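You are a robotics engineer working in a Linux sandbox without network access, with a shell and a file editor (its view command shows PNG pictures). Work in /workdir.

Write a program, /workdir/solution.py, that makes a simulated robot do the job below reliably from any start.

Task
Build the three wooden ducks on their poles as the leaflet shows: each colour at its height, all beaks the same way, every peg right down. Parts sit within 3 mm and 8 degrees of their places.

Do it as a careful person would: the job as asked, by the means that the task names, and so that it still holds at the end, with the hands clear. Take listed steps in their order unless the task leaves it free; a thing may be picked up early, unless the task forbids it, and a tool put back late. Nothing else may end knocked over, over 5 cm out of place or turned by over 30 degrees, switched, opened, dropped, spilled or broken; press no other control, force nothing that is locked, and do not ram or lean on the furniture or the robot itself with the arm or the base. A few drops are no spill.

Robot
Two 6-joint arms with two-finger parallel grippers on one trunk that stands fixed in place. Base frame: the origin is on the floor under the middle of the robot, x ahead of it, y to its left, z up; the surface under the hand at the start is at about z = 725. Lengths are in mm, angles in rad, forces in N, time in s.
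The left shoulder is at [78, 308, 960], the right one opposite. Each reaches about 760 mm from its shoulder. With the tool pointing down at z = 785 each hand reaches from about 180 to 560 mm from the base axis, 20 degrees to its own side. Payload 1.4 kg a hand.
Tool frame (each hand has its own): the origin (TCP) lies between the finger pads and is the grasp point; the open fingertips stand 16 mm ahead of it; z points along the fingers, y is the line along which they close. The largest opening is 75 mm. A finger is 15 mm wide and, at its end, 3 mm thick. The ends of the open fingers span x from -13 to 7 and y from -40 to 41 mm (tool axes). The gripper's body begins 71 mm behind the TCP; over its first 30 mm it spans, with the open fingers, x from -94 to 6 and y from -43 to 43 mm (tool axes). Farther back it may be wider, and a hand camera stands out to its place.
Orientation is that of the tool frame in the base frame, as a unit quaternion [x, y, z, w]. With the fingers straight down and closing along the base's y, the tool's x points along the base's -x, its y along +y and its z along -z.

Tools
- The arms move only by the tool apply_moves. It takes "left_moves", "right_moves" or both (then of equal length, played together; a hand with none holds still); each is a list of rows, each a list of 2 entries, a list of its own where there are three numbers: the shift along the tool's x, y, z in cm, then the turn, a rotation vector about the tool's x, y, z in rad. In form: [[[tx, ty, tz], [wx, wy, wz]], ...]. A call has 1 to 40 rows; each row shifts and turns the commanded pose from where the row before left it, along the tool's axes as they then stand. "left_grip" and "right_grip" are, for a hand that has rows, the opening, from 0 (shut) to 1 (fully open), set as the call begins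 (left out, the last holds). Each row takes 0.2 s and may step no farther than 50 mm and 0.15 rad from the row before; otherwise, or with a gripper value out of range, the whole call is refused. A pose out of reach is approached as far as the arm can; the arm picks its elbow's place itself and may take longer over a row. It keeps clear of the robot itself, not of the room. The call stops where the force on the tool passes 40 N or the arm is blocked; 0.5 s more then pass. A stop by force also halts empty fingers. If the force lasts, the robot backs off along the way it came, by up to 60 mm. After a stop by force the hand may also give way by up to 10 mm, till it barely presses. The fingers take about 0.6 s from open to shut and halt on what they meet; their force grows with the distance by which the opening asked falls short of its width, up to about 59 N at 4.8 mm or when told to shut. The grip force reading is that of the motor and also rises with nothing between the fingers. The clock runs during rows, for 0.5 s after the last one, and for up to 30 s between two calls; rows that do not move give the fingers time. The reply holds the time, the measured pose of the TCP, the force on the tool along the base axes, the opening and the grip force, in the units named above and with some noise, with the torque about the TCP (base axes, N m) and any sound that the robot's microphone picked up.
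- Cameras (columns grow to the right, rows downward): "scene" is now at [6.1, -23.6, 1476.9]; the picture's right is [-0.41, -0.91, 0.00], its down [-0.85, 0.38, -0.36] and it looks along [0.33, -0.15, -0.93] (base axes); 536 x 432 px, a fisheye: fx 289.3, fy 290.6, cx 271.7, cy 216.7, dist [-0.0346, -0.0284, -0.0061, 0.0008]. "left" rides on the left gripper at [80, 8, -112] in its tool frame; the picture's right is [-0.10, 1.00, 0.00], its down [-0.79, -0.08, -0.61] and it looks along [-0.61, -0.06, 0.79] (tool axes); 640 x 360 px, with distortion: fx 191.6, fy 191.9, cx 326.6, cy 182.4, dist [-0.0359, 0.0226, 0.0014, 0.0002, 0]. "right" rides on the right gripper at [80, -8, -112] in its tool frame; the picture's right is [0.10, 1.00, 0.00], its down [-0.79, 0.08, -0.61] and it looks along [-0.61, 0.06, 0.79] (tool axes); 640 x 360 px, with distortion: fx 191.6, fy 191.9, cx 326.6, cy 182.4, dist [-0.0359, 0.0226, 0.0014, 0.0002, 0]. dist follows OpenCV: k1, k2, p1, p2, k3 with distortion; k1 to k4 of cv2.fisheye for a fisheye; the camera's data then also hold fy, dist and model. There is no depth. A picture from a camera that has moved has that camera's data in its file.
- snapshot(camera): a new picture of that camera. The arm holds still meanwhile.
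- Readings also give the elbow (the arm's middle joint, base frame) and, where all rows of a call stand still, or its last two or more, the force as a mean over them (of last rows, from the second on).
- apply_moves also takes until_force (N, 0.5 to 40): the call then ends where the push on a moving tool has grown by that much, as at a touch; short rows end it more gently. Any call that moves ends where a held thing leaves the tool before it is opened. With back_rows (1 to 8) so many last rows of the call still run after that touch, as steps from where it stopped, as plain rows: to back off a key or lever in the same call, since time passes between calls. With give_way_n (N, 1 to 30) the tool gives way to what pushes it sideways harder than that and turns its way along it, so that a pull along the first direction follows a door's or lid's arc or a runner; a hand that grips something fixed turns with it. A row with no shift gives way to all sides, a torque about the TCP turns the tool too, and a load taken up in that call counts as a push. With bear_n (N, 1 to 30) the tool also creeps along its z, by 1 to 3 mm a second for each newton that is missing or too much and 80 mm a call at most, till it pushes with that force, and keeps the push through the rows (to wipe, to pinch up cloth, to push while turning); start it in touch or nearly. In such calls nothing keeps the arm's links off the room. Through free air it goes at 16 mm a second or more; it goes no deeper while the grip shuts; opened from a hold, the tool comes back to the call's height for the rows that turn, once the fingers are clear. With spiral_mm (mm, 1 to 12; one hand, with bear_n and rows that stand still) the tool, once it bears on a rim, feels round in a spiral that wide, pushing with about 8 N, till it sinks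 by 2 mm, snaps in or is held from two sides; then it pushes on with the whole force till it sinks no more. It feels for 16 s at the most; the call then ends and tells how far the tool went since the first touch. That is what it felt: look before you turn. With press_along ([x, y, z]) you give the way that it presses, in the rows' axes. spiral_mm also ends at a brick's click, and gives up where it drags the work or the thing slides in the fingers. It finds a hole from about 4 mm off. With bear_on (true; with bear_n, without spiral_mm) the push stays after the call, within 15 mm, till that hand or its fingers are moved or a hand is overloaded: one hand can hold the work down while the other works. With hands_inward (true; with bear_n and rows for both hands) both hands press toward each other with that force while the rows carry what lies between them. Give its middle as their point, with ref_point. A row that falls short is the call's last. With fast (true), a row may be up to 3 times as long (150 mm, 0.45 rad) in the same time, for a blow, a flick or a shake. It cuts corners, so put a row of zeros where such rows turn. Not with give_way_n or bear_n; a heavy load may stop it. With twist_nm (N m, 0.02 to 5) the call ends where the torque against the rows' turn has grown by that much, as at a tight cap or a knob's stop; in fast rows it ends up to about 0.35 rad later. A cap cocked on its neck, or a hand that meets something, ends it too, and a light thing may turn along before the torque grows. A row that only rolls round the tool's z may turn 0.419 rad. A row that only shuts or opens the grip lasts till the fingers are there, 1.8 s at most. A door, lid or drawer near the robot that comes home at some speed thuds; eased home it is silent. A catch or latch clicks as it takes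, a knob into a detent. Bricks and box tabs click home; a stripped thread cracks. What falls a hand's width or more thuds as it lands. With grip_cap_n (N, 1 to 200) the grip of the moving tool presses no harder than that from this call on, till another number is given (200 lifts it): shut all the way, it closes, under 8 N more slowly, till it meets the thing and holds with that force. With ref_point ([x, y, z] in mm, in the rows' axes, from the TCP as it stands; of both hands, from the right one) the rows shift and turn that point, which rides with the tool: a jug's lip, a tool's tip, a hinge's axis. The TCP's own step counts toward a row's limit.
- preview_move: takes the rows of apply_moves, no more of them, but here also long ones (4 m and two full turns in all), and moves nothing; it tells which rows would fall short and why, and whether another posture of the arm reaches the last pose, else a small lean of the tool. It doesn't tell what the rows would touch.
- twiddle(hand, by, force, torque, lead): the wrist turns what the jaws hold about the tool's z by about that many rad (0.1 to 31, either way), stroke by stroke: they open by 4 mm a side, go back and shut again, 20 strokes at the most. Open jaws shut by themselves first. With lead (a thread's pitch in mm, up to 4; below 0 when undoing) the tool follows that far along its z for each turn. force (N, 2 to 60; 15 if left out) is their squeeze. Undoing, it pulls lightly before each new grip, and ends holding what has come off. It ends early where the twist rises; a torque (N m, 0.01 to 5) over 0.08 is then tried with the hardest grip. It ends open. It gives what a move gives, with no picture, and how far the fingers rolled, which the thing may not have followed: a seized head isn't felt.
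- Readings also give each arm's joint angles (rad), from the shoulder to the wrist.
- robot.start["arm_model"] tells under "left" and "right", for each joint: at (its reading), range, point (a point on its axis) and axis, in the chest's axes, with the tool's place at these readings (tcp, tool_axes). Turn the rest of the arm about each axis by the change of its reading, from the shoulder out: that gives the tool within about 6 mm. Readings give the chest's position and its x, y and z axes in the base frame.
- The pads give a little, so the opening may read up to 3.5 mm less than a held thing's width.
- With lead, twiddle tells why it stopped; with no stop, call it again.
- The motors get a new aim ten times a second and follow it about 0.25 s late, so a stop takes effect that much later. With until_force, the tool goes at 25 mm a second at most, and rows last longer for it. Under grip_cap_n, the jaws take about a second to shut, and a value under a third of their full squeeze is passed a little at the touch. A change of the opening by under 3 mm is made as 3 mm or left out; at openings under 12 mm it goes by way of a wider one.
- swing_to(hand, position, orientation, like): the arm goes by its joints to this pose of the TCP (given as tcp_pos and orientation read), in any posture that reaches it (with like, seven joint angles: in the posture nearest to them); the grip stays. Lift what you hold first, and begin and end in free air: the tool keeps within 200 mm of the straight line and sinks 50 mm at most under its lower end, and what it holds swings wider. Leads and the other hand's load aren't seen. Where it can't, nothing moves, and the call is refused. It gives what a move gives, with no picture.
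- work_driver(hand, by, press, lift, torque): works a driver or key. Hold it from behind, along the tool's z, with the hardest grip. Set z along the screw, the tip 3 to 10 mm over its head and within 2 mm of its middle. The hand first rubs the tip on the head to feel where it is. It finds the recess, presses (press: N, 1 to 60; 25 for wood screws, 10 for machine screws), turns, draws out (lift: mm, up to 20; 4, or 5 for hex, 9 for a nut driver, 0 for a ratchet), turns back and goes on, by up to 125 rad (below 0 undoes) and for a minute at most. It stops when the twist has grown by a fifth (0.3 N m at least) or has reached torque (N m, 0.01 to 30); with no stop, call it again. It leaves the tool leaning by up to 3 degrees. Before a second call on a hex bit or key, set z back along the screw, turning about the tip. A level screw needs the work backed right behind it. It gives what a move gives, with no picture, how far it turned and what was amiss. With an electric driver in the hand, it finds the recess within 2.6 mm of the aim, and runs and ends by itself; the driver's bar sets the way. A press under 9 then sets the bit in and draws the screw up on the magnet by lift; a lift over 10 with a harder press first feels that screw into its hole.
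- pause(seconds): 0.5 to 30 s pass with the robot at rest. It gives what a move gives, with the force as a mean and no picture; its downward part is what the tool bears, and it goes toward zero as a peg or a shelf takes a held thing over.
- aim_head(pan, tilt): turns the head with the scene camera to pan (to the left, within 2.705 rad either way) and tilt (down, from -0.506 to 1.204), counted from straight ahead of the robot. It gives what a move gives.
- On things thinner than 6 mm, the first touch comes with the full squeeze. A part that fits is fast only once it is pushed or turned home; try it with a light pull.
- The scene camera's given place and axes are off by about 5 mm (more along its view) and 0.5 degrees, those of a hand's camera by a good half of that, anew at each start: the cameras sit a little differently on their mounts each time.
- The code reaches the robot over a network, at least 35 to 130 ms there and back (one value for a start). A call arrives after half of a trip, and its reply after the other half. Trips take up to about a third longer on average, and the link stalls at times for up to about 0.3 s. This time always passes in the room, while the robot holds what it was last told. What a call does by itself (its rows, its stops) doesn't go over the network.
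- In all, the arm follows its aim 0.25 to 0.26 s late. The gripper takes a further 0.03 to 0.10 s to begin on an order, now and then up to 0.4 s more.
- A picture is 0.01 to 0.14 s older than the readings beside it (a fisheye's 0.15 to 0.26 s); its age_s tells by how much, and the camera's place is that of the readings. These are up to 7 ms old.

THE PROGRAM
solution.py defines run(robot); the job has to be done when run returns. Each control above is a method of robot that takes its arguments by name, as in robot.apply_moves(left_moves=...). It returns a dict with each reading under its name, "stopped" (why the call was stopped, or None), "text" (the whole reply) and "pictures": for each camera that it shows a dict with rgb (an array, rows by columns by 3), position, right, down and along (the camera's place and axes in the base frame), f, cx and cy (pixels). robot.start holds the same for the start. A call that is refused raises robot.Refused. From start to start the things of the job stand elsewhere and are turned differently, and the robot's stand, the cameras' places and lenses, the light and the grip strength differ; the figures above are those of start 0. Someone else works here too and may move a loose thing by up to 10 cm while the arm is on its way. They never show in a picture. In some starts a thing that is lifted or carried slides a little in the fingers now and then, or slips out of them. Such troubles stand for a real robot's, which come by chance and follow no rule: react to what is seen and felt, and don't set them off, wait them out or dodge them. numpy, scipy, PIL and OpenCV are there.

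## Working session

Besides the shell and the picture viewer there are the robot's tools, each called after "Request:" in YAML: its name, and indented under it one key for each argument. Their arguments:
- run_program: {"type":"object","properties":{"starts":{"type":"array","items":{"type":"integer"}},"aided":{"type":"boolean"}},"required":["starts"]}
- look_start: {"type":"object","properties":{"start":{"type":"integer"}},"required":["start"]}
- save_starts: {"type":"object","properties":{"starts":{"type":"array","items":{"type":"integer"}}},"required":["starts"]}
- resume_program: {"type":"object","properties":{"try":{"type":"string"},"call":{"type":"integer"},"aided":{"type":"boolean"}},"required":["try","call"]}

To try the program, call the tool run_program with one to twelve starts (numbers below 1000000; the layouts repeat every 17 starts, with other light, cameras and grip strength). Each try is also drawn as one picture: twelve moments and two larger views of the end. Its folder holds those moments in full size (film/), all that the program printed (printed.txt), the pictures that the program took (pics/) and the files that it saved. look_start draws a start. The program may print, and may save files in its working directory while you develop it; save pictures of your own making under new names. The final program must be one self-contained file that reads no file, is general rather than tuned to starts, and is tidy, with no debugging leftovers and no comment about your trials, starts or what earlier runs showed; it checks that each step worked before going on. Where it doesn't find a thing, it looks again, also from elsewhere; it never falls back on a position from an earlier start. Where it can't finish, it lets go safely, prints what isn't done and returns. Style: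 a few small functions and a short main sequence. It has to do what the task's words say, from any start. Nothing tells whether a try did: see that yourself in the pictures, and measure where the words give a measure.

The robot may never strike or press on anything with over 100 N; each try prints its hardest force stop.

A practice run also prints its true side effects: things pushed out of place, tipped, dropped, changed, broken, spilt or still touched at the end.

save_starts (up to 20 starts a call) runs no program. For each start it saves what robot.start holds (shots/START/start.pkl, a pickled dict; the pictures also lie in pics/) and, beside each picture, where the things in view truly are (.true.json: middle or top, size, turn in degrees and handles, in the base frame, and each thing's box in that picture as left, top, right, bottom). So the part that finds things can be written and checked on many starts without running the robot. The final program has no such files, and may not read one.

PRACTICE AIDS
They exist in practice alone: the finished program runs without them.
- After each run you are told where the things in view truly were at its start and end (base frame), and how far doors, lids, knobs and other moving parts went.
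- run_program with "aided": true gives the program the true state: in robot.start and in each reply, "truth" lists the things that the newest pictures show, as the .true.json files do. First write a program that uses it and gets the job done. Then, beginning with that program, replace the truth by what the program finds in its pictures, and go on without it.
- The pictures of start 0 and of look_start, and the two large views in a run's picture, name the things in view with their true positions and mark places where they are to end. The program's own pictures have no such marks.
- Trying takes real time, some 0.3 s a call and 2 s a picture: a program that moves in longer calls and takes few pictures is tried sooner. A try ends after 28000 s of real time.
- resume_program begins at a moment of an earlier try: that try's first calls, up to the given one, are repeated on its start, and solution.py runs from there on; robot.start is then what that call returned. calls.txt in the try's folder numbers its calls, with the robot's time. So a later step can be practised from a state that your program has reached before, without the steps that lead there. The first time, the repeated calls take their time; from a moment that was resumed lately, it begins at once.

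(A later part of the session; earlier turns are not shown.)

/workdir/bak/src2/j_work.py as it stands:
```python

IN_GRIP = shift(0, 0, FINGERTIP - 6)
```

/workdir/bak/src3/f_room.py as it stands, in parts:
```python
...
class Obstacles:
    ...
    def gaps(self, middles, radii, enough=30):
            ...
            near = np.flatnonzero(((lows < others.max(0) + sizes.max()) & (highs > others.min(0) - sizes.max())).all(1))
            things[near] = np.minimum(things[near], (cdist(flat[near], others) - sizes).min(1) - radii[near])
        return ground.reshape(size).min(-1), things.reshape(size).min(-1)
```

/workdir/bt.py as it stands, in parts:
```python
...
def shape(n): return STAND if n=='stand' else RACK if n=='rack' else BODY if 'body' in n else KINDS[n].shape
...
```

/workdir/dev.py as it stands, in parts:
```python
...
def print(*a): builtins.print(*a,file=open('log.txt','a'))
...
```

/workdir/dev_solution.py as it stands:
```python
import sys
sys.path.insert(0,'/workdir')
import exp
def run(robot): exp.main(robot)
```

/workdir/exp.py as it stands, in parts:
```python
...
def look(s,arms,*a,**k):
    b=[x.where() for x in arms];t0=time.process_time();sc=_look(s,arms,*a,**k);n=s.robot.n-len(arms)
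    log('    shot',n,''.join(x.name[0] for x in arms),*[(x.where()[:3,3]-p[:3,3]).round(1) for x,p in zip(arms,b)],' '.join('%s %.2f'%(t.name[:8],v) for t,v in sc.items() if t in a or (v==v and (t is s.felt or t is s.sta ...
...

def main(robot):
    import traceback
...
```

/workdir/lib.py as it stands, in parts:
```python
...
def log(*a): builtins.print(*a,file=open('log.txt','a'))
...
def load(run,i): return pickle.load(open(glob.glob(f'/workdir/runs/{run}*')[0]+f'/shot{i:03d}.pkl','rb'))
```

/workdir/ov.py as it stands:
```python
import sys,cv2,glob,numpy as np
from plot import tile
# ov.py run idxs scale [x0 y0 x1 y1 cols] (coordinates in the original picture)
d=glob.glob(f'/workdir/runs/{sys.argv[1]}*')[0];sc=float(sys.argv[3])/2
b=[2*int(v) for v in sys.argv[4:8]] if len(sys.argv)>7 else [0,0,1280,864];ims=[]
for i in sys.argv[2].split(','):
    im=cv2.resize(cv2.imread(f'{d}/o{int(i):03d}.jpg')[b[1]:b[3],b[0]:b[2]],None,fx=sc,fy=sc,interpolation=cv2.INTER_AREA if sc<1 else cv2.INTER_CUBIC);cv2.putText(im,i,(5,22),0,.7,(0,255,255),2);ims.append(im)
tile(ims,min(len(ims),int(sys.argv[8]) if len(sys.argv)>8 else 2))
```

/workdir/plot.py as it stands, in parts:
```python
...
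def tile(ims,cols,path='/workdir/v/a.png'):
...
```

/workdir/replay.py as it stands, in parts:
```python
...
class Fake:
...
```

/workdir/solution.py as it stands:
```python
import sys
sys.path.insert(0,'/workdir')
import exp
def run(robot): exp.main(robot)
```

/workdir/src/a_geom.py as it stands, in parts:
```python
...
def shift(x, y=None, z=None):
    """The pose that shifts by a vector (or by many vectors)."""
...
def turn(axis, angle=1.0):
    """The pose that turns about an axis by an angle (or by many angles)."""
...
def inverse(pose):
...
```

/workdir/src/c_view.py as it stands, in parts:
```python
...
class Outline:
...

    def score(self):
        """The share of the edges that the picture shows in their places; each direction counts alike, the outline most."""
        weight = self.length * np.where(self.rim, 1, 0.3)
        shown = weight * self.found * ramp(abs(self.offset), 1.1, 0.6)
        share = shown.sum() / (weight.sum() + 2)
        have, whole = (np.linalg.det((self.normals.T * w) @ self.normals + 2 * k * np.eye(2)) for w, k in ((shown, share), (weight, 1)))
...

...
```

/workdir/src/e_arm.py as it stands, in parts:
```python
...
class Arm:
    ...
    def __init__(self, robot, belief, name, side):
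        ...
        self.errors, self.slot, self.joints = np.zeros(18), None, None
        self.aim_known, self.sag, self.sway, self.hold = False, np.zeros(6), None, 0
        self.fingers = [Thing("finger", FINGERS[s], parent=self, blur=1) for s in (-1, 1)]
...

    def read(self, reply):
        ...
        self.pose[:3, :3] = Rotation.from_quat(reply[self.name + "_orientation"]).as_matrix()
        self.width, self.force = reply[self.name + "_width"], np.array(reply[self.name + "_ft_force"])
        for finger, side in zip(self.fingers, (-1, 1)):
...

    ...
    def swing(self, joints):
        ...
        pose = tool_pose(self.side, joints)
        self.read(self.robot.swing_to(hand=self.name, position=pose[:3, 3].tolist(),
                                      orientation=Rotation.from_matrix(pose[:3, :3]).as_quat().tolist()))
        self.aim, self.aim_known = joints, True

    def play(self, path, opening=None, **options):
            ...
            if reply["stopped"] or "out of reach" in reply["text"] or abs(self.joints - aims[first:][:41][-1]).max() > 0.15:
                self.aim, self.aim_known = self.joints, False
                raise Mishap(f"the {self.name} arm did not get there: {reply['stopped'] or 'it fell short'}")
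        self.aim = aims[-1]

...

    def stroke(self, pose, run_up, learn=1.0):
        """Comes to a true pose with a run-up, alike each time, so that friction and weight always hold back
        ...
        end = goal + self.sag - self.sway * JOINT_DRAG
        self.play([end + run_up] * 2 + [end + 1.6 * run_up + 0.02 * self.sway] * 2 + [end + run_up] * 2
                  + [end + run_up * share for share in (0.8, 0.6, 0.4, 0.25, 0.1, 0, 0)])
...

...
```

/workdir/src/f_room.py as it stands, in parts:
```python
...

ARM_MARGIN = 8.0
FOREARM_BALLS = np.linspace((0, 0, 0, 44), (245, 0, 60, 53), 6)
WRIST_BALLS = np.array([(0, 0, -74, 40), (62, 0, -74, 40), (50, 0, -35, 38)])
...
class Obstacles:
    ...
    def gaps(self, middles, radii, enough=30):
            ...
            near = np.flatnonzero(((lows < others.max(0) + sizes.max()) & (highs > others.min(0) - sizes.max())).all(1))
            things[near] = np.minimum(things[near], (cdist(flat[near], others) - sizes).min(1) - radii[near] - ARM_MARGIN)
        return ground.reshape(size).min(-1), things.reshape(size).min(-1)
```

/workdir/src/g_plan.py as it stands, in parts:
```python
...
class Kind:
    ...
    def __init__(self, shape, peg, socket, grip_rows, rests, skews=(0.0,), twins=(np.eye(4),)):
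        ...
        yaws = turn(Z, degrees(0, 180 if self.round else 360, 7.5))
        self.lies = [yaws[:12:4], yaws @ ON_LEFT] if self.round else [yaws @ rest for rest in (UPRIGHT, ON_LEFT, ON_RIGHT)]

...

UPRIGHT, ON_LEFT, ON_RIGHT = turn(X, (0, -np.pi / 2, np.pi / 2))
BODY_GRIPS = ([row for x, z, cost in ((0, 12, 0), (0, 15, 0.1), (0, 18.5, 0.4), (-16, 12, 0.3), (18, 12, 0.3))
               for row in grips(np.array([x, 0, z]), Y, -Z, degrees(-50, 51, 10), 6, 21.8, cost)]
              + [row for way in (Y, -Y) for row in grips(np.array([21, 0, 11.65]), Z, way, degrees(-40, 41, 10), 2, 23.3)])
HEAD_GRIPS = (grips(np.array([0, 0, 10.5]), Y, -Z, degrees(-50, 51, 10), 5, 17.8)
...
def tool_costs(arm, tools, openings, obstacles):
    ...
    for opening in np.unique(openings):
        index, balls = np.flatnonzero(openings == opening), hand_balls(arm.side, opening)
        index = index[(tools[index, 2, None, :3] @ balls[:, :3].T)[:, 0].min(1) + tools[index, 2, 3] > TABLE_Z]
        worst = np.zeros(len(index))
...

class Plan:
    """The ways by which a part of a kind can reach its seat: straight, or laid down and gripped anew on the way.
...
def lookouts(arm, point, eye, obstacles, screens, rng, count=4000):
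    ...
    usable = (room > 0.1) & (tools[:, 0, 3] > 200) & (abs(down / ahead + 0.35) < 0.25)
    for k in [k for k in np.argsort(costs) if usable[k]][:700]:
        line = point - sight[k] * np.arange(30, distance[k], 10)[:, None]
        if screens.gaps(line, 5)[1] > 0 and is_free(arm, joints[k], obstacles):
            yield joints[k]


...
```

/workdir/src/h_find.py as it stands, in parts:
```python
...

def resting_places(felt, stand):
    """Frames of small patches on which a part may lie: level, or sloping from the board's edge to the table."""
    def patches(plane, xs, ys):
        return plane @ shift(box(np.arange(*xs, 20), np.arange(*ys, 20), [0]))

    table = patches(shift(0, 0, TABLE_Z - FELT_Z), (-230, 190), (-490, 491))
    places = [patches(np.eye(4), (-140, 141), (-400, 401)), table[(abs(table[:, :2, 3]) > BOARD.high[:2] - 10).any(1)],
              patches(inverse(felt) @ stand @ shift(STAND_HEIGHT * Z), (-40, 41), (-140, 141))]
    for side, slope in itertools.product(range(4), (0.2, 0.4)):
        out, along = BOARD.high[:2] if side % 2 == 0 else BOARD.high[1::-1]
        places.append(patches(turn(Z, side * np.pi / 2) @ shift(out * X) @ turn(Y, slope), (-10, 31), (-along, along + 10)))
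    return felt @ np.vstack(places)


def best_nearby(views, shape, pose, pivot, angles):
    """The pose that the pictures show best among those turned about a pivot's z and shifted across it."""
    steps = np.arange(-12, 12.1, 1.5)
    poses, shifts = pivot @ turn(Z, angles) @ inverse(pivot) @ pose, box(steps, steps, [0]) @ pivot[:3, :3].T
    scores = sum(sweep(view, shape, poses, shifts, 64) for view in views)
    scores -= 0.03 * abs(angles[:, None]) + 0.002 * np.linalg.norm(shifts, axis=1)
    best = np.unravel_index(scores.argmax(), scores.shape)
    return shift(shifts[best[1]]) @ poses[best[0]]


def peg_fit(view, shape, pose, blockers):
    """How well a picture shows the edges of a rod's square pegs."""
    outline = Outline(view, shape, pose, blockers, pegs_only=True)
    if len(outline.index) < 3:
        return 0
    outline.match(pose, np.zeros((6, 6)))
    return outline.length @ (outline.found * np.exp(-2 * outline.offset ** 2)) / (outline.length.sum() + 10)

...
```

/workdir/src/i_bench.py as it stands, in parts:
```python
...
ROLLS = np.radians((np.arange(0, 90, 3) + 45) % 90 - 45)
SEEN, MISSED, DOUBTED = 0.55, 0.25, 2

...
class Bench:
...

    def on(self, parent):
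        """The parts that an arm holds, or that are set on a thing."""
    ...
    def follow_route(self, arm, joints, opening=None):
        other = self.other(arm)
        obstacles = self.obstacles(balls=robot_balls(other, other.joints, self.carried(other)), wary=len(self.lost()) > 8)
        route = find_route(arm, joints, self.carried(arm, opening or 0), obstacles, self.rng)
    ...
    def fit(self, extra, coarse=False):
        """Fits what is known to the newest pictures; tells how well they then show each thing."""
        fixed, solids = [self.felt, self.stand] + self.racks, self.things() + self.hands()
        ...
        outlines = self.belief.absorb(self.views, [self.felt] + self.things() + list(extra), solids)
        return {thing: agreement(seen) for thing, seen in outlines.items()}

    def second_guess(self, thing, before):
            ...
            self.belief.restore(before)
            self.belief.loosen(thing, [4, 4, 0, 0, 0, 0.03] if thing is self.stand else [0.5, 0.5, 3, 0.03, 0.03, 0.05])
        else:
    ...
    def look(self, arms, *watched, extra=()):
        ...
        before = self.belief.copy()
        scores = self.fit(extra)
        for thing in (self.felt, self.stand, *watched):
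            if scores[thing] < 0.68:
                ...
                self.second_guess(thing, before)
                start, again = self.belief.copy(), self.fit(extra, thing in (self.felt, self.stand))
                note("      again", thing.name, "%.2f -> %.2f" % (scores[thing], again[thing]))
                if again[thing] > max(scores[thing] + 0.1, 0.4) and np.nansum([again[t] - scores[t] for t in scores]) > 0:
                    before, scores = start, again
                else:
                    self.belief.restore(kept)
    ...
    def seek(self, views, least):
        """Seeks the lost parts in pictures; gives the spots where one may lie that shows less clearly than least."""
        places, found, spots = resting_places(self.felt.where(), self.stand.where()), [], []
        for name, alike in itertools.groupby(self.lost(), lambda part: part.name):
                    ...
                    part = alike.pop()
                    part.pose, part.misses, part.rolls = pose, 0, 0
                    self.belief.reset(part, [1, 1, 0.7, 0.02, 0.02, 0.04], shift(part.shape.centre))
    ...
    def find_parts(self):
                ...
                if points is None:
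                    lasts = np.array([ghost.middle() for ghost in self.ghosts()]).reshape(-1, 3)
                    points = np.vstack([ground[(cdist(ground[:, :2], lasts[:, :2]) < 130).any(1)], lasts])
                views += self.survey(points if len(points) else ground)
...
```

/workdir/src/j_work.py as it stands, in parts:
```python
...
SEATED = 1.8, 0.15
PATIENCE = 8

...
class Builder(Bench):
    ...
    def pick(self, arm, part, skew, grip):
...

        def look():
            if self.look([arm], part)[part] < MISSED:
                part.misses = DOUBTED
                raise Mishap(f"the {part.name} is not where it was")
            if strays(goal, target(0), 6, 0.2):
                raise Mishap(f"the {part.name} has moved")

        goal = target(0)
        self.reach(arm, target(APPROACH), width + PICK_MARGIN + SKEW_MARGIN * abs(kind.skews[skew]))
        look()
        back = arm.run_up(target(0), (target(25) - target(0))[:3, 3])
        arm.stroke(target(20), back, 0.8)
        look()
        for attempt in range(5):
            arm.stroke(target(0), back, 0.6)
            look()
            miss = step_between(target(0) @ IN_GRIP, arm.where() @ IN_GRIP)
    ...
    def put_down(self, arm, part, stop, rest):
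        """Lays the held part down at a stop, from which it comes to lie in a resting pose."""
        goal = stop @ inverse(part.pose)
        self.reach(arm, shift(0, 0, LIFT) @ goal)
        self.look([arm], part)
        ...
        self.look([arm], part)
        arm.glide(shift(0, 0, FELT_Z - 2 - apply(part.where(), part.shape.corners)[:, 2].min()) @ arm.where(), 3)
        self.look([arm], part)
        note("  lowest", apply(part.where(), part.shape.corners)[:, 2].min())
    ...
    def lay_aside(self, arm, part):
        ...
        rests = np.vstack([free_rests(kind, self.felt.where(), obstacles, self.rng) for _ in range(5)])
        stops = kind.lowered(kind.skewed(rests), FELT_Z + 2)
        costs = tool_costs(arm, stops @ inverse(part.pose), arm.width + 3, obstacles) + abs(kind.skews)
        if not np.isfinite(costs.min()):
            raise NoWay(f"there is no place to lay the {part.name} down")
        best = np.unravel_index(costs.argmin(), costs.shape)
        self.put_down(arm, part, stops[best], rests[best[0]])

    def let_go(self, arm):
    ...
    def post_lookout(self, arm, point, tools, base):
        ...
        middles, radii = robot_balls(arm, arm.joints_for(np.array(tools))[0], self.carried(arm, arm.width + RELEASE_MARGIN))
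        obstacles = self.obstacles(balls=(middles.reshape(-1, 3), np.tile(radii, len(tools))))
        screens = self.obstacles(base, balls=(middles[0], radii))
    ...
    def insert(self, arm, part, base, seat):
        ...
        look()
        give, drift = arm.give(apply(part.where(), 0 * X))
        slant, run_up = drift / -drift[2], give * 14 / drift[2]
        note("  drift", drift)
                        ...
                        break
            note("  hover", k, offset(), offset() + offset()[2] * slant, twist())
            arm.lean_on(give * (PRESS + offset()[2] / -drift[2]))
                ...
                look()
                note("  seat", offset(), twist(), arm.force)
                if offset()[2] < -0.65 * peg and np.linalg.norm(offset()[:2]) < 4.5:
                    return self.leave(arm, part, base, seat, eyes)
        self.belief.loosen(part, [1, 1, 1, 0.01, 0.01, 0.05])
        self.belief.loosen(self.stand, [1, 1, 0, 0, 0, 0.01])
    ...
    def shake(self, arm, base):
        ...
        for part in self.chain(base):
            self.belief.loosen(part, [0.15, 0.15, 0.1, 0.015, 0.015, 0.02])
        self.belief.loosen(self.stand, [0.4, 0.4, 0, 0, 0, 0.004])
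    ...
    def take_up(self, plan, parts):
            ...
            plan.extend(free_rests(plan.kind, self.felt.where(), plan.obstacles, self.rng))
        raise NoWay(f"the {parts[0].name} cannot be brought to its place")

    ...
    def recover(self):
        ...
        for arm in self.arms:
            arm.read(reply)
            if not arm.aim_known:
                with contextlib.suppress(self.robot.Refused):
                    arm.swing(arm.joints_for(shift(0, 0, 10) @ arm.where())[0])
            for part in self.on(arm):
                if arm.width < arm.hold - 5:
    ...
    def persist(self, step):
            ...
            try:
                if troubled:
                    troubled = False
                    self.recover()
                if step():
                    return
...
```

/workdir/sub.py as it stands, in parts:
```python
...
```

```bash
cd /workdir && cp dev_solution.py solution.py; sed 's/  */ /g' runs/034*/log.txt
```

```text
[604.5 9.42 905.69] drift [-4.72 -2.48 -8.53] run_up [ 0. -12.42 -8.04 -23.09 3.54 0.31]
0 [-3.93 -0.31 -5.49] [ 1. 1. 8. 11. -9. -3.] sag [ -1. -1. -8. -11. 9. 3.] [-8.1 -5.8 -1.9]
1 [2.27 0.86 4.41] [ 0. 1. -13. 0. 4. -2.] sag [ -1. -2. -0. -11. 6. 4.] [-0.9 -0.2 1.3]
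2 [0.87 1.46 1.71] [ 1. 4. -12. 3. -1. -2.] sag [ -2. -4. 7. -13. 7. 5.] [2. 0.3 1.6]
3 [-0.43 -1.24 -2.19] [-0. -3. 13. -7. 5. 0.] sag [ -2. -3. 3. -10. 5. 4.] [-3.6 -3.1 -0.2]
4 [-0.33 -1.24 -0.49] [-2. -2. 3. 2. -1. -1.] sag [ -1. -3. 2. -11. 6. 5.] [-4.4 -2.4 0.2]
5 [ 1.17 -0.04 1.21] [-1. -2. 3. -7. -2. -2.] sag [-1. -2. 1. -9. 6. 5.] [-0.8 -0.8 0.9]
6 [-0.73 -0.54 -0.09] [-1. -2. 3. 2. -2. 1.] sag [-0. -1. -0. -9. 7. 5.] [-1.8 -1.8 0.3]
[587.45 -1.51 900.88] drift [-4.57 -2.39 -8. ] run_up [ 0. -12.81 -8.45 -23.49 3.94 0.25]
0 [-2.2 -0.28 -1.08] [-0. -0. -1. 12. -8. -4.] sag [ 0. 0. 1. -12. 8. 4.] [-3.2 -2.6 -0.3]
1 [ 1.06 0.26 -0.68] [ -1. -0. 6. -13. -0. 0.] sag [ 1. 0. -2. -5. 8. 4.] [ 0.6 -1. 1.7]
2 [0.66 0.96 0.82] [ 1. 0. -0. -5. 2. -1.] sag [-0. 0. -2. -1. 7. 4.] [0.9 0.6 1.6]
3 [-1.14 -1.04 -1.28] [-1. 1. -1. 9. -1. -1.] sag [ 0. 0. -2. -5. 7. 4.] [-3.5 -3.2 0.3]
4 [ 0.66 -0.34 -0.28] [-1. -1. 4. -7. 0. 0.] sag [ 0. 0. -3. -2. 7. 4.] [0.9 0.1 1.3]
5 [-1.04 -0.14 -0.58] [-1. -3. 6. -1. -5. -2.] sag [ 1. 1. -5. -2. 9. 5.] [-2.7 -2.1 1.2]
6 [0.26 1.06 1.62] [ 1. 1. -7. 4. -3. -3.] sag [ 0. 1. -3. -3. 10. 6.] [-1.5 -1.9 0.5]
[539.2 -32.43 907.59] drift [-4.67 -2.44 -7.16] run_up [ 0. -12.9 -9.34 -26.24 4.41 0.14]
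0 [-2.63 -1.77 -4.59] [ -3. 2. 5. 9. -11. -8.] sag [ 3. -2. -5. -9. 11. 8.] [-4.5 -3. 0.7]
1 [2.41 2.24 4.81] [ 2. -0. -12. -1. 2. 2.] sag [ 2. -2. 2. -9. 10. 7.] [0.5 0. 1.6]
2 [-0.39 0.14 0.61] [ 1. -2. 1. 1. 3. 2.] sag [ 1. -1. 2. -10. 8. 6.] [-1.2 -1.2 0.8]
3 [1.51 1.04 1.81] [ -1. -2. 3. -13. -2. 0.] sag [ 1. -0. 1. -5. 9. 5.] [-0.5 -1.6 1.3]
4 [-0.69 -0.36 -0.89] [ 0. -1. 4. -1. 1. 0.] sag [ 1. 0. -1. -5. 8. 5.] [-0.9 -0.5 0.4]
5 [0.61 0.54 0.81] [ 0. -2. 3. -7. 0. 1.] sag [ 1. 1. -2. -2. 8. 5.] [-0.3 -0.9 0.6]
6 [-0.39 -0.96 -1.19] [-1. 0. 2. 1. -0. 2.] sag [ 2. 1. -2. -2. 8. 4.] [ 0.2 -1.4 1. ]
```

```bash
cd /workdir && grep -h "joints allow" runs/0*/log.txt runs/*/printed.txt | cut -c1-260 | sed 's/TEXT [0-9]*//' | sort | uniq -c | sort -rn | head -5; python3 - <<'EOF'
from lib import *
p=load('032_start4',157);print([k for k in p['read']])
EOF
```

```text
      1 {'stopped': None, 'text': "time_s: 54.4\nleft_tcp_pos: [243.0, -279.7, 1076.3]\nleft_orientation: [0.052, 0.839, -0.233, 0.489]\nleft_ft_force: [0.0, 4.7, -2.1]\nleft_ft_torque: [0.15, 0.04, -0.05]\nleft_width: 75.1\nleft_grasp_force: 0.1\nleft_joint angles: [
      1 {'stopped': None, 'text': "time_s: 52.8\nleft_tcp_pos: [349.1, -201.9, 1061.1]\nleft_orientation: [0.044, 0.866, -0.132, 0.48]\nleft_ft_force: [-3.0, 12.5, -6.3]\nleft_ft_torque: [-0.01, 0.02, -0.14]\nleft_width: 75.1\nleft_grasp_force: 0.2\nleft_joint angles:
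      1 right joints allow a turn about the tool's z of: [1.745, -2.443]
      1 left joints allow a turn about the tool's z of: [1.571, -2.618]
['stopped', 'time_s', 'left_tcp_pos', 'left_orientation', 'left_ft_force', 'left_ft_torque', 'left_width', 'left_grasp_force', 'left_joint angles', 'left_elbow', 'right_tcp_pos', 'right_orientation', 'right_ft_force', 'right_ft_torque', 'right_width', 'right_grasp_force', 'right_joint angles', 'right_elbow', 'chest position', 'chest axes', 'head pan, tilt', 'truth', 'arm_model', "left joints allow a turn about the tool's z of", "right joints allow a turn about the tool's z of", 'left_mean force', 'right_mean force', 'stopped in row 8 (left hand)']
```

```bash
cd /workdir && awk '/PICK neck right cost 0.7/,0' runs/032_start4/log.txt | sed 's/  */ /g; s/\[ /[/g' | grep -v "again stand" | awk '!/shot/ || /neck/' | cut -c1-150 | head -60
```

```text
PICK neck right cost 0.7 level 0 skew 0.00 at [5.53 1.48 26.73] z [-0.19 -0.68 -0.71] call 568
 again neck 0.68 -> 0.76
 shot 210 r [-0.5 1.8 0.8] felt 1.00 neck 0.68 t 0.7
 shot 211 r [-0. 1.8 -0.2] felt 1.00 neck 0.77 t 0.3
 shot 212 r [-0.3 0.4 0.3] felt 1.00 neck 0.72 t 0.3
 grasp miss [-0.25 -1.18 2.19] [0.09 -0.08 -0.43]
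 again neck 0.22 -> 0.34
 shot 213 r [0.4 -0. -0.1] felt 0.93 neck 0.22 t 0.4
MISHAP the neck is not where it was call 577
 again neck 0.08 -> 0.16
 shot 214 r [1.4 -0.2 0.7] felt 1.00 stand 0.79 neck 0.08 t 0.7
 again neck 0.10 -> 0.11
 shot 215 r [0.8 0.9 -0.1] felt 1.00 neck 0.10 t 0.6
 LOST neck
PICK neck right cost 2.1 level 0 skew 0.00 at [-9.65 -5.57 28.8 ] z [0.52 0.64 -0.57] call 653
 shot 249 r [-0.4 -2.4 -0.5] felt 0.98 stand 0.66 neck 0.74 t 1.5
 shot 250 r [-0.3 -1.1 -0.3] felt 0.98 stand 0.70 neck 0.83 t 0.7
 shot 251 r [-0.8 -0.3 -0.6] felt 0.92 stand 0.64 neck 0.80 t 1.2
 grasp miss [-0.83 -1.88 0.73] [0.32 -0.03 0.05]
 shot 252 r [0.7 -0.7 0.9] felt 0.95 stand 0.66 neck 0.78 t 1.2
 grasp miss [1.57 -0.44 -0.9 ] [-0.23 -0.11 0.23]
 width 12.5 14
 shot 253 r [-0.2 -0.2 -0.4] felt 0.93 stand 0.67 neck 0.77 t 1.3
TO 3 cost 0.7 [602.3 -186.4 893.06] z [0.72 0.41 -0.55] call 665
 lookout [-135.7 167.96 32.38] own [-126.59 -83.03 34.89]
 shot 254 lr [1. 1.6 -1.1] [0.4 -1.1 0.1] felt 0.95 stand 0.89 middle p 0.97 blue bod 0.89 neck 0.68 t 1.1
 drift [-4.92 -1.09 -8.88]
 again neck 0.57 -> 0.65
 again blue body 0.66 -> 0.74
 shot 256 lr [0.1 -0.1 -0. ] [-0.2 -0.6 -0.3] felt 0.69 stand 0.77 middle p 0.97 blue bod 0.66 neck 0.57 t 3.4
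 again felt 0.62 -> 0.96
 again neck 0.55 -> 0.63
 shot 258 lr [-0.8 -0.1 1.3] [-0.4 -0.9 0.1] felt 0.96 stand 0.74 middle p 0.96 blue bod 0.88 neck 0.55 t 3.4
 shot 260 lr [0.1 -0. -0. ] [0. 0.2 -0. ] felt 0.96 stand 0.74 middle p 0.96 blue bod 0.85 neck 0.75 t 1.1
 hover 1 [1.7 1.22 3.76] [-0.38 0.76 0. ] [-0.11 -0.47 0.32]
 lean [-5.24 0.86 -8.05]
 shot 262 lr [0. 0. -0.] [0. -0.1 0.2] felt 0.95 stand 0.74 middle p 0.89 blue bod 0.86 neck 0.73 t 1.3
 seen [-0.22 0.38 -7.66] [3.12 -1.24 -0.63]
 pressed [0.68 0.03 -9.41]
 again neck 0.65 -> 0.60
 shot 264 lr [-0. 0. 0.] [-0.4 0.6 -0.6] felt 0.89 stand 0.74 middle p 0.90 blue bod 0.79 neck 0.65 t 2.3
 seat [0.24 0.21 -8.86] [1.81 -2.48 -0.43] [-1.2 0.3 0. ]
 shot 266 lr [0. 0. -0.] [-0.6 1.4 -0.8] felt 0.83 stand 0.76 neck 0.86 t 0.9
 after 0.86 [-0.08 0.18 0.52 0.03 0.01 -1.18]
MISHAP no neck was found call 760
 found neck 0.48 [438.27 -343.09 737.74] -0.02
PICK neck right cost 1.4 level 0 skew 0.00 at [-3.19 -11.91 26.75] z [0.18 0.44 -0.88] call 771
 again neck 0.13 -> 0.16
 shot 306 r [0.5 0.3 -0.2] felt 1.00 stand 0.82 neck 0.13 t 0.7
MISHAP the neck is not where it was call 773
 again neck 0.32 -> 0.35
 shot 307 r [1.9 -1.5 0.5] felt 0.99 stand 0.63 neck 0.32 t 2.0
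 again neck 0.25 -> 0.27
 shot 308 r [1.1 1. 0.3] felt 0.97 neck 0.25 t 0.6
 again neck 0.29 -> 0.36
 shot 309 r [0.2 -0.9 0.4] felt 0.97 neck 0.29 t 0.7
 again neck 0.19 -> 0.31
 shot 310 r [2.3 -0.2 -0.6] felt 1.00 stand 0.98 neck 0.19 t 1.1
 LOST neck
MISHAP no neck was found call 852
```

```bash
cd /workdir && python3 ov.py 032_start4 212,213,214,215 1.0 0 0 640 360 2; python3 - <<'EOF'
from lib import *
for i in (212,213,214,215,300,330):
    p=load('032_start4',i)
    print(i,p['cam'],[(t['centre'],t['yaw'],t['tilt']) for t in p['truth'] if 'neck' in t['name']])
EOF
grep -n "found" runs/032_start4/log.txt | tail -4
```

```text
212 right [([609.0, 1.0, 876.0], 91.0, 0), ([517.0, -511.0, 762.0], 61.0, 0)]
213 right [([609.0, 1.0, 876.0], 91.0, 0), ([499.0, -491.0, 751.0], -6.0, 64)]
214 right [([627.0, -286.0, 762.0], 23.0, 0), ([609.0, 1.0, 876.0], 91.0, 0), ([499.0, -491.0, 751.0], -6.0, 64)]
215 right [([609.0, 1.0, 876.0], 91.0, 0), ([499.0, -491.0, 751.0], -6.0, 64)]
300 right [([609.0, -193.0, 906.0], 1.0, 0), ([609.0, 1.0, 876.0], 91.0, 0), ([499.0, -491.0, 751.0], -6.0, 64)]
330 right [([609.0, -193.0, 906.0], 1.0, 0), ([499.0, -491.0, 751.0], -6.0, 64)]
596:MISHAP no neck was found call 760
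602:  found neck 0.48 [ 438.27 -343.09  737.74] -0.02
652:MISHAP no neck was found call 852
687:  found neck 0.44 [754.35  72.8  738.2 ] 0.20
```

View /workdir/v/a.png

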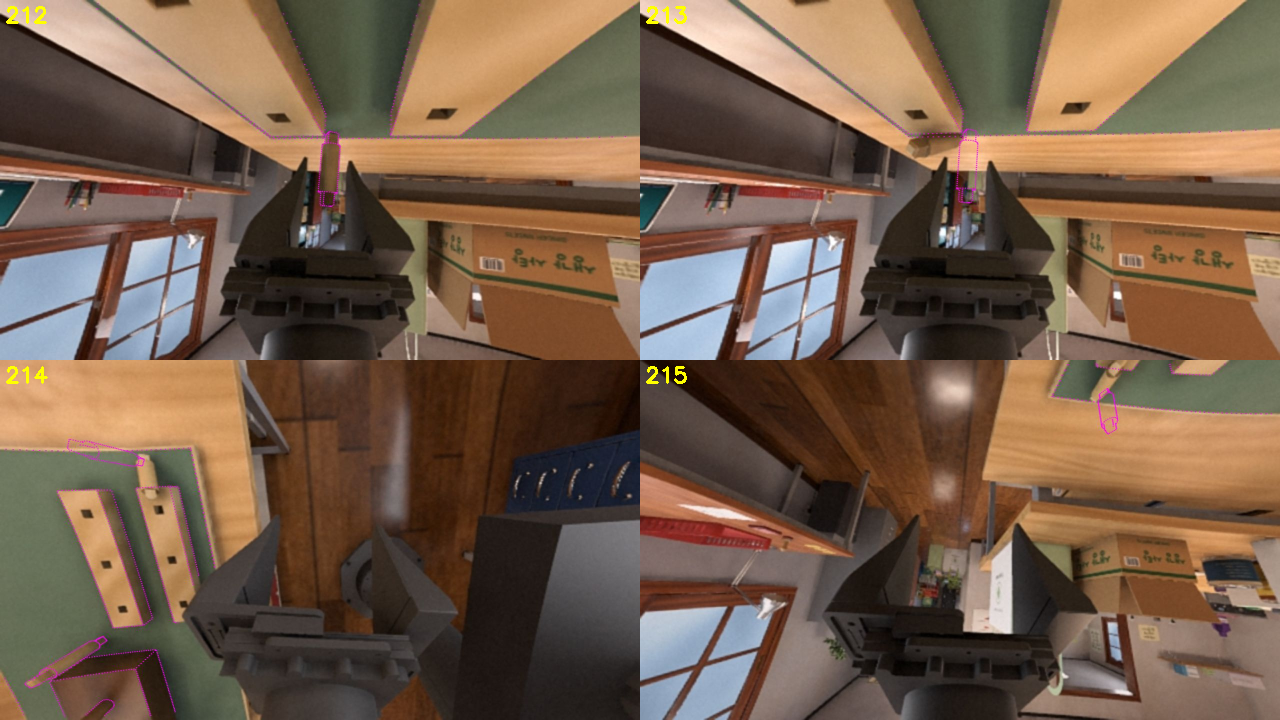

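```bash
cd /workdir && cp -r src bak/src4 && python3 - <<'EOF'
from sub import sub
# --- arms: aims are renewed after any mishap
sub('e','''        self.aim_known, self.sag, self.sway, self.hold = False, np.zeros(6), None, 0''','''        self.sag, self.sway, self.hold = np.zeros(6), None, 0''')
sub('e','''        self.read(self.robot.swing_to(hand=self.name, position=pose[:3, 3].tolist(),
                                      orientation=Rotation.from_matrix(pose[:3, :3]).as_quat().tolist()))
        self.aim, self.aim_known = joints, True''','''        self.read(self.robot.swing_to(hand=self.name, position=pose[:3, 3].tolist(), like=self.posture,
                                      orientation=Rotation.from_matrix(pose[:3, :3]).as_quat().tolist()))
        self.aim = joints''')
sub('e','''        self.width, self.force = reply[self.name + "_width"], np.array(reply[self.name + "_ft_force"])''','''        self.width, self.posture = reply[self.name + "_width"], list(reply[self.name + "_joint angles"])''')
sub('e','''                self.aim, self.aim_known = self.joints, False
''','')
sub('e','''    def stroke(self, pose, run_up, learn=1.0):''','''    def stroke(self, pose, run_up, learn=1.0, sway=0.02):''')
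sub('e','1.6 * run_up + 0.02 * self.sway','1.6 * run_up + sway * self.sway')
sub('j','''            arm.read(reply)
            if not arm.aim_known:
                with contextlib.suppress(self.robot.Refused):
                    arm.swing(arm.joints_for(shift(0, 0, 10) @ arm.where())[0])
''','''            arm.read(reply)
            arm.swing(arm.joints_for(shift(0, 0, 8) @ arm.where())[0])
''')
sub('j','''                if troubled:
                    troubled = False
                    self.recover()
''','''                if troubled:
                    self.recover()
                troubled = False
''')
sub('j',', twist(), arm.force)',', twist())')
sub('j','PATIENCE = 8','PATIENCE = 14')
# --- picks
sub('j','''        self.reach(arm, target(APPROACH), width + PICK_MARGIN + SKEW_MARGIN * abs(kind.skews[skew]))
        look()
        back = arm.run_up(target(0), (target(25) - target(0))[:3, 3])
        arm.stroke(target(20), back, 0.8)
        look()
        for attempt in range(5):
            arm.stroke(target(0), back, 0.6)
''','''        least = width + PICK_MARGIN + SKEW_MARGIN * abs(kind.skews[skew])
        opening = roomiest_opening(arm, np.array([goal, target(25), target(APPROACH)]), width, least, self.obstacles(part))
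        note("  opening", opening, width)
        self.reach(arm, target(APPROACH), opening)
        look()
        back = arm.run_up(target(0), (target(25) - target(0))[:3, 3])
        arm.stroke(target(22), back, 0.8, 0.01)
        look()
        for attempt in range(5):
            arm.stroke(target(0), back, 0.6, 0.01)
''')
sub('g','''class Plan:''','''def roomiest_opening(arm, tools, width, least, obstacles):
    """The opening that leaves the fingers as much room to a part of a width as to the things round it."""
    openings, joints = np.linspace(least, min(width + 50, 75), 6), arm.joints_for(tools)[0]
    gaps = np.array([obstacles.gaps(*robot_balls(arm, joints, hand_balls(arm.side, opening))) for opening in openings])
    ground, gap = np.minimum.accumulate(gaps.min(-1)).T
    return openings[(np.minimum(gap, (openings - width) / 2) - 100 * (ground < min(ground[0], 3) - 0.5)).argmax()]


class Plan:''')
sub('g','''        index, balls = np.flatnonzero(openings == opening), hand_balls(arm.side, opening)
''','''        index = np.flatnonzero(openings == opening)
        balls = np.vstack([hand_balls(arm.side, opening), hand_balls(arm.side, max(opening - PICK_MARGIN, 0))[:12]])
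''')
# --- laying down
sub('j','''        arm.glide(shift(0, 0, FELT_Z - 2 - apply(part.where(), part.shape.corners)[:, 2].min()) @ arm.where(), 3)
''','''        arm.glide(shift(0, 0, lowest(stop) - 4 - lowest(part.where())) @ arm.where(), 3)
''')
sub('j','''        goal = stop @ inverse(part.pose)
        self.reach(arm, shift(0, 0, LIFT) @ goal)''','''        def lowest(pose):
            return apply(pose, part.shape.corners)[:, 2].min()

        goal = stop @ inverse(part.pose)
        self.reach(arm, shift(0, 0, LIFT) @ goal)''')
sub('j','''        stops = kind.lowered(kind.skewed(rests), FELT_Z + 2)
        costs = tool_costs(arm, stops @ inverse(part.pose), arm.width + 3, obstacles) + abs(kind.skews)
        if not np.isfinite(costs.min()):
            raise NoWay(f"there is no place to lay the {part.name} down")
        best = np.unravel_index(costs.argmin(), costs.shape)
        self.put_down(arm, part, stops[best], rests[best[0]])
''','''        for height in (2, 5, 9, 15, 25):
            stops = kind.lowered(kind.skewed(rests), FELT_Z + height)
            costs = tool_costs(arm, stops @ inverse(part.pose), arm.width + 3, obstacles) + abs(kind.skews)
            if np.isfinite(costs.min()):
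                best = np.unravel_index(costs.argmin(), costs.shape)
                return self.put_down(arm, part, stops[best], rests[best[0]])
        raise NoWay(f"there is no place to lay the {part.name} down")
''')
# --- inserting
sub('j','''        def look():
            scores = self.look(eyes, part, *self.chain(base))
            if scores[part] < 0.4''','''        def look():
            return self.look(eyes, part, *self.chain(base))

        def sunk(depth):
            return offset()[2] < -depth and np.linalg.norm(offset()[:2]) < 9

        def verify(scores):
            if scores[part] < 0.4''')
s=open('src/j_work.py').read()
a=s.index('        look()\n        give, drift');b=s.index('        self.belief.loosen(part, [1, 1, 1, 0.01')
s=s[:a]+'''        verify(look())
        give, drift = arm.give(apply(part.where(), 0 * X))
        slant, run_up = drift / -drift[2], give * 14 / drift[2]
        note("  drift", drift)
        arm.stroke(shift(-14 * slant) @ target(0), run_up)
        verify(look())
        for attempt, roll in enumerate((0, 0, 0, 0.15, -0.15, 0)):
            search = self.rng.normal(0, 0.25 * max(attempt - 1, 0), 3) * (1, 1, 0)
            self.settle(base)
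            for k in range(8):
                arm.stroke(shift(search - 3.5 * slant) @ target(0), run_up, 0.6 if attempt + k < 2 else 0.35)
                if landing() < 0.7 + 0.1 * k and offset()[2] > 0.5:
                    verify(look())
                    if landing() < 0.8 + 0.1 * k:
                        break
            note("  hover", k, offset(), offset() + offset()[2] * slant, twist())
            arm.lean_on(give * (PRESS + offset()[2] / -drift[2]))
            note("    lean", offset())
            for radius in (2, 3, 3):
                if not sunk(3.5):
                    arm.stir(shift(search) @ target(0), give * PRESS, radius)
                    note("    stir", offset())
            for depth in (3.5, 2.5, 2.5):
                if sunk(depth):
                    arm.stir(shift(search) @ target(-peg), give * PRESS, 1.5, 2)
                    note("  pressed", offset())
                    arm.stir(arm.where(), give * 0.2, 1)
                self.shake(arm, base)
                scores = look()
                note("  seat", offset(), twist())
                if sunk(0.65 * peg) or not sunk(2.5):
                    break
            if sunk(0.4 * peg if min(scores[part], scores[base]) > SEEN else 0.6 * peg):
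                return self.leave(arm, part, base, seat, eyes)
            verify(scores)
'''+s[b:]
open('src/j_work.py','w').write(s)
sub('j','[0.15, 0.15, 0.1, 0.015, 0.015, 0.02]','[0.15, 0.15, 0.1, 0.022, 0.022, 0.02]')
sub('i','[0.5, 0.5, 3, 0.03, 0.03, 0.05]','[0.5, 0.5, 3, 0.06, 0.06, 0.05]')
# --- a part that can't be reached is looked at again
sub('j','''        raise NoWay(f"the {parts[0].name} cannot''','''        for part in parts:
            part.misses = DOUBTED
        raise NoWay(f"the {parts[0].name} cannot''')
sub('i','''part.pose, part.misses, part.rolls = pose, 0, 0''','''part.pose, part.misses, part.rolls = pose, DOUBTED * (score < SEEN), 0''')
EOF
python3 - <<'EOF'
import sys;sys.path.insert(0,'/workdir')
from lib import *
# clearance of the lower finger to the pole for grips across the body's top and bottom
pts=np.array([(8*np.cos(a),8*np.sin(a),z) for a in np.linspace(0,6.28,40) for z in (-1,-4,-8)])
for x in (19,21,23,25):
    out=[]
    for pose,w,c in grips(np.array([x,0,11.65]),Z,Y,degrees(-40,41,10),2,23.3):
        s=1 if pose[2,1]<0 else -1
        out.append(FINGERS[s].distance(apply(inverse(pose@shift(0,s*w/2,0)),pts)).min())
    print(x,np.array(out).reshape(-1,2).T.round())
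EOF
```

```text
19 [[ 0.  2.  3.  4.  5.  4.  3.  3.  4.]
 [-3. -2. -2. -1.  1.  3.  4.  5.  6.]]
21 [[ 2.  4.  5.  6.  7.  6.  5.  5.  5.]
 [-3. -3. -2.  0.  3.  5.  6.  7.  8.]]
23 [[ 3.  5.  7.  8.  9.  8.  7.  6.  7.]
 [-3. -3. -2.  1.  4.  7.  8.  9. 10.]]
25 [[ 5.  7.  9. 10. 11. 10.  9.  8.  8.]
 [-3. -3. -1.  3.  6.  8. 10. 11. 12.]]
```

```bash
cd /workdir && python3 - <<'EOF'
from sub import sub
sub('g','''UPRIGHT, ON_LEFT''','''def clears_pole(grip, width, _):
    """Whether the fingers that hold a body keep off the pole's shoulder under it."""
    return all(FINGERS[s].distance(apply(inverse(grip @ shift(0, s * width / 2, 0)), -3 * Z)) > 13 for s in FINGERS)


UPRIGHT, ON_LEFT''')
sub('g','''              + [row for way in (Y, -Y) for row in grips(np.array([21, 0, 11.65]), Z, way, degrees(-40, 41, 10), 2, 23.3)])''',
'''              + [row for x, way in itertools.product((21, 25), (Y, -Y))
                 for row in grips(np.array([x, 0, 11.65]), Z, way, degrees(-40, 41, 10), 2, 23.3, x / 20 - 1) if clears_pole(*row)])''')
sub('g','''    for k in [k for k in np.argsort(costs) if usable[k]][:700]:
        line = point - sight[k] * np.arange(30, distance[k], 10)[:, None]
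        if screens.gaps(line, 5)[1] > 0 and is_free(arm, joints[k], obstacles):
            yield joints[k]
''','''    lines = point - sight[usable, None] * np.linspace(30, distance[usable], 25, axis=1)[..., None]
    gaps = screens.gaps(lines, np.linspace(3, -10, 25).clip(0))[1]
    costs = costs[usable] + 1.5 * ramp(screens.gaps(lines[:, 3:], 0)[1], 25, 5) + np.where(gaps > 2, 0, np.inf)
    return (joints[usable][k] for k in np.argsort(costs)[:700] if np.isfinite(costs[k]) and is_free(arm, joints[usable][k], obstacles))
''')
sub('g','''    gaps = screens.gaps(lines, np.linspace(3, -10, 25).clip(0))[1]
    costs = costs[usable] + 1.5 * ramp(screens.gaps(lines[:, 3:], 0)[1], 25, 5) + np.where(gaps > 2, 0, np.inf)
    return (joints[usable][k] for k in np.argsort(costs)[:700] if np.isfinite(costs[k]) and is_free(arm, joints[usable][k], obstacles))
''','''    whole, outer = (screens.gaps(part, 0)[1] for part in (lines, lines[:, 3:]))
    joints, costs = joints[usable][whole > 5], (costs[usable] + 1.5 * ramp(outer, 25, 5))[whole > 5]
    return (joints[k] for k in np.argsort(costs)[:700] if is_free(arm, joints[k], obstacles))
''')
sub('f','''cdist(flat[near], others) - sizes).min(1) - radii[near] - ARM_MARGIN)''','''cdist(flat[near], others) - sizes).min(1) - radii[near])''')
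sub('f','''ARM_MARGIN = 8.0
''','')
sub('i','''        obstacles = self.obstacles(balls=robot_balls(other, other.joints, self.carried(other)), wary=len(self.lost()) > 8)''',
'''        middles, radii = robot_balls(other, other.joints, self.carried(other))
        obstacles = self.obstacles(balls=(middles, radii + ARM_MARGIN), wary=len(self.lost()) > 8)''')
sub('i','SEEN, MISSED, DOUBTED','ARM_MARGIN = 8.0\nSEEN, MISSED, DOUBTED')
sub('j','np.tile(radii, len(tools))))','np.tile(radii + ARM_MARGIN, len(tools))))')
# second guesses need more matched edges, not only a greater share
sub('c','''    def score(self):
        """The share of the edges that the picture shows in their places; each direction counts alike, the outline most."""
        weight = self.length * np.where(self.rim, 1, 0.3)
        shown = weight * self.found * ramp(abs(self.offset), 1.1, 0.6)
''','''    def shown(self):
        """The weight of each edge point, the outline's the most, and as much of it as the picture shows in its place."""
        weight = self.length * np.where(self.rim, 1, 0.3)
        return weight, weight * self.found * ramp(abs(self.offset), 1.1, 0.6)

    def score(self):
        """The share of the edges that the picture shows in their places; each direction counts alike."""
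        weight, shown = self.shown()
''')
sub('i','''        """Fits what is known to the newest pictures; tells how well they then show each thing."""''','''        """Fits what is known to the newest pictures; tells how well, and how much of each thing, they then show."""''')
sub('i','''        return {thing: agreement(seen) for thing, seen in outlines.items()}''','''        return ({thing: agreement(seen) for thing, seen in outlines.items()},
                {thing: sum(outline.shown()[1].sum() for outline in seen) for thing, seen in outlines.items()})''')
sub('i','''        scores = self.fit(extra)
''','''        scores, amounts = self.fit(extra)
''')
sub('i','''                start, again = self.belief.copy(), self.fit(extra, thing in (self.felt, self.stand))
                note("      again", thing.name, "%.2f -> %.2f" % (scores[thing], again[thing]))
                if again[thing] > max(scores[thing] + 0.1, 0.4) and np.nansum([again[t] - scores[t] for t in scores]) > 0:
                    before, scores = start, again
''','''                start, (again, more) = self.belief.copy(), self.fit(extra, thing in (self.felt, self.stand))
                note("      again", thing.name, "%.2f -> %.2f" % (scores[thing], again[thing]), "%d -> %d" % (amounts[thing], more[thing]))
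                if (again[thing] > max(scores[thing] + 0.1, 0.4) and more[thing] > 1.15 * amounts[thing]
                        and np.nansum([again[t] - scores[t] for t in scores]) > 0):
                    before, scores, amounts = start, again, more
''')
# parts that lean on a rack or on the stand
s=open('src/h_find.py').read()
a=s.index('def resting_places');b=s.index('def best_nearby')
s=s[:a]+'''def patches(plane, xs, ys):
    """Frames of small patches that cover a rectangle in a plane."""
    return plane @ shift(box(np.arange(*xs, 20), np.arange(*ys, 20), [0]))


def slopes_round(shape, pose, angles):
    """Patches that slope down from the edges of a block's top."""
    places = []
    for side, angle in itertools.product(range(4), angles):
        out, along = shape.high[:2] if side % 2 == 0 else shape.high[1::-1]
        edge = pose @ turn(Z, side * np.pi / 2) @ shift(out, 0, shape.high[2])
        places.append(patches(edge @ turn(Y, angle), (-10, 31), (-along, along + 10)))
    return np.vstack(places)


def resting_places(felt, blocks, falls):
    """Patches on which a part may lie: the felt, the table and the board's edge; near a fall also the blocks."""
    table = patches(shift(0, 0, TABLE_Z - FELT_Z), (-230, 190), (-490, 491))
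    places = [patches(felt, (-140, 141), (-400, 401)), felt @ table[(abs(table[:, :2, 3]) > BOARD.high[:2] - 10).any(1)],
              slopes_round(BOARD, felt, (0.2, 0.4))]
    for block in blocks:
        x, y, z = block.shape.high
        more = np.vstack([patches(block.where() @ shift(z * Z), (8 - x, x), (8 - y, y)),
                          slopes_round(block.shape, block.where(), (0.25, 0.45, 0.65, 0.9))])
        places.append(more[(cdist(more[:, :2, 3], falls[:, :2]) < 110).any(1)])
    return np.vstack(places)


'''+s[b:]
open('src/h_find.py','w').write(s)
sub('i','''        places, found, spots = resting_places(self.felt.where(), self.stand.where()), [], []''','''        places, found, spots = resting_places(self.felt.where(), [self.stand] + self.racks, self.falls()), [], []''')
sub('i','''    def on(self, parent):''','''    def falls(self):
        """Where the lost parts were last known to be."""
        return np.array([ghost.middle() for ghost in self.ghosts()]).reshape(-1, 3)

    def on(self, parent):''')
sub('i','''                    lasts = np.array([ghost.middle() for ghost in self.ghosts()]).reshape(-1, 3)
                    points = np.vstack([ground[(cdist(ground[:, :2], lasts[:, :2]) < 130).any(1)], lasts])''','''                    points = np.vstack([ground[(cdist(ground[:, :2], self.falls()[:, :2]) < 130).any(1)], self.falls()])''')
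EOF
cat >> lib.py <<'EOF'
import io
def _reg():
    r={n:v for n,v in globals().items() if isinstance(v,Shape)}
    for n,k in KINDS.items(): r['K'+n]=k;r['S'+n]=k.shape
    for s in FINGERS: r['F%d'%s]=FINGERS[s]
    return r
def dump_state(b,extra,path):
    ids={id(v):n for n,v in _reg().items()};ids[id(b.robot)]='robot'
    class P(pickle.Pickler):
        def persistent_id(s,o): return 'view' if isinstance(o,View) else ids.get(id(o))
    P(open(path,'wb')).dump((b,extra))
def load_state(run,i):
    """the builder just before shot i, and (arms, watched, options) of that look; the robot gives the saved shots"""
    class R:
        n=i;calls=0
        def snapshot(s,camera): p=load(run,s.n);s.n+=1;assert p['cam']==camera;return {'pictures':{camera:p}}
    reg=dict(_reg(),robot=R(),view=None)
    class U(pickle.Unpickler):
        def persistent_load(s,k): return reg[k]
    return U(open(glob.glob(f'/workdir/runs/{run}*')[0]+f'/st{i:03d}.pkl','rb')).load()
EOF
python3 - <<'EOF'
import sys;sys.path.insert(0,'/workdir')
from sub import sub
sub('/workdir/exp.py',"    b=[x.where() for x in arms];t0=","    dump_state(s,(arms,a,k),f'st{s.robot.n:03d}.pkl')\n    b=[x.where() for x in arms];t0=")
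sub('/workdir/exp.py',"def main(robot):","""_fr=Bench.follow_route
def fr(s,arm,*a,**k):
    _fr(s,arm,*a,**k);d=arm.joints-arm.aim
    if abs(d).max()>.04: log('DEV',arm.name,d*1000)
Bench.follow_route=fr
def main(robot):""")
EOF
cat > t44.py <<'EOF'
from t29 import *
lib.note=print
# the neck that leans on the rack in run 032, start 4
run='032_start4';R={r['i']:r for r in pickle.load(open(glob.glob(f'runs/{run}*')[0]+'/rec.pkl','rb'))}
r0=Fake.__new__(Fake);first={c:[p for p in (load(run,i) for i in range(12)) if p['cam']==c][0] for c in('left','right')}
r0.start={k:v for c in first for k,v in first[c]['read'].items() if k.startswith(c)};r0.start['pictures']=first
b=Builder(r0);r=R[219];b.felt.pose=r['felt'];b.stand.pose=r['things'][0][1];left=list(b.parts)
for n,q,pa,_ in r['things'][3:]:
    p=[p for p in left if p.name==n][0];left.remove(p);p.pose=q
left[0].ghost=Thing('ghost',left[0].shape,[q for n,q,_,_ in R[212]['things'] if n=='neck' and q[1,3]<-480][0]);views=[]
for i in range(216,220):
    v=View(load(run,i));v.pose=R[i]['cam'];v.hands=[(s,q,1) for s,q in zip([FINGERS[-1],FINGERS[1],PALM]*2,R[i]['hands'])];views.append(v)
b.open_seats=lambda:[]
t0=time.time();print(b.seek(views,0.58),time.time()-t0)
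EOF
python3 t44.py; grep -A8 "LOST neck" runs/032_start4/log.txt | head -12 | cut -c1-80
```

```text
  LOST neck
    shot 216 r [ 0.5 -0.6 -1.1] felt 1.00 t 0.2
    shot 217 r [ 0.5 -0.2  0.1] felt 0.94 t 0.1
      again stand 0.50 -> 0.77
    shot 218 r [-0.4 -1.6  0.3] felt 1.00 stand 0.77 t 0.9
    shot 219 r [ 1.   0.8 -0.1] felt 0.98 t 0.3
    shot 220 r [ 0.3 -1.9  1.5] felt 1.00 stand 0.84 t 0.4
    shot 221 l [-0.7 -1.3  2.2] felt 0.96 stand 0.71 t 0.4
    shot 222 l [-0.2 -2.5  1. ] felt 0.99 stand 0.87 t 0.5
--
  LOST neck
    shot 311 r [-0.   1.   0.8] felt 0.97 stand 0.89 t 0.5Traceback (most recent call last):
  File "/workdir/t44.py", line 1, in <module>
    from t29 import *
  File "/workdir/t29.py", line 1, in <module>
    from replay import *
  File "/workdir/replay.py", line 1, in <module>
    import lib
  File "/workdir/lib.py", line 3, in <module>
    for f in sorted(glob.glob('/workdir/src/*.py')): exec(compile(open(f).read(),f,'exec'))
                                                          ~~~~~~~^^^^^^^^^^^^^^^^^^^^^^^^^
  File "/workdir/src/g_plan.py", line 30
    self.lies = [yaws[:12:4], yaws @ ON_LEFT] if self.round else [yaws @ rest for rest in (def clears_pole(grip, width, _):
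                                                                                           ^^^
SyntaxError: invalid syntax
```

```bash
cd /workdir && python3 - <<'EOF'
s=open('src/g_plan.py').read()
blk='''def clears_pole(grip, width, _):
    """Whether the fingers that hold a body keep off the pole's shoulder under it."""
    return all(FINGERS[s].distance(apply(inverse(grip @ shift(0, s * width / 2, 0)), -3 * Z)) > 13 for s in FINGERS)


'''
print(s.count(blk))
s=s.replace(blk,'').replace('\nUPRIGHT, ON_LEFT, ON_RIGHT = ','\n'+blk+'UPRIGHT, ON_LEFT, ON_RIGHT = ')
open('src/g_plan.py','w').write(s)
EOF
cat > sub.py <<'EOF'
def sub(f,a,b,n=1):
    f={x[0]:'/workdir/src/'+x for x in __import__('os').listdir('/workdir/src')}.get(f,f)
    s=open(f).read();assert s.count(a)==n,(f,s.count(a),a);open(f,'w').write(s.replace(a,b))
EOF
diff -r bak/src4 src | grep -c '^>' ; python3 t44.py
```

```text
3
128
      roll neck 24 1.20 -> 1.46
  found neck 0.67 [ 490.75 -484.77  750.6 ] 0.52
[] 6.6305992603302
```

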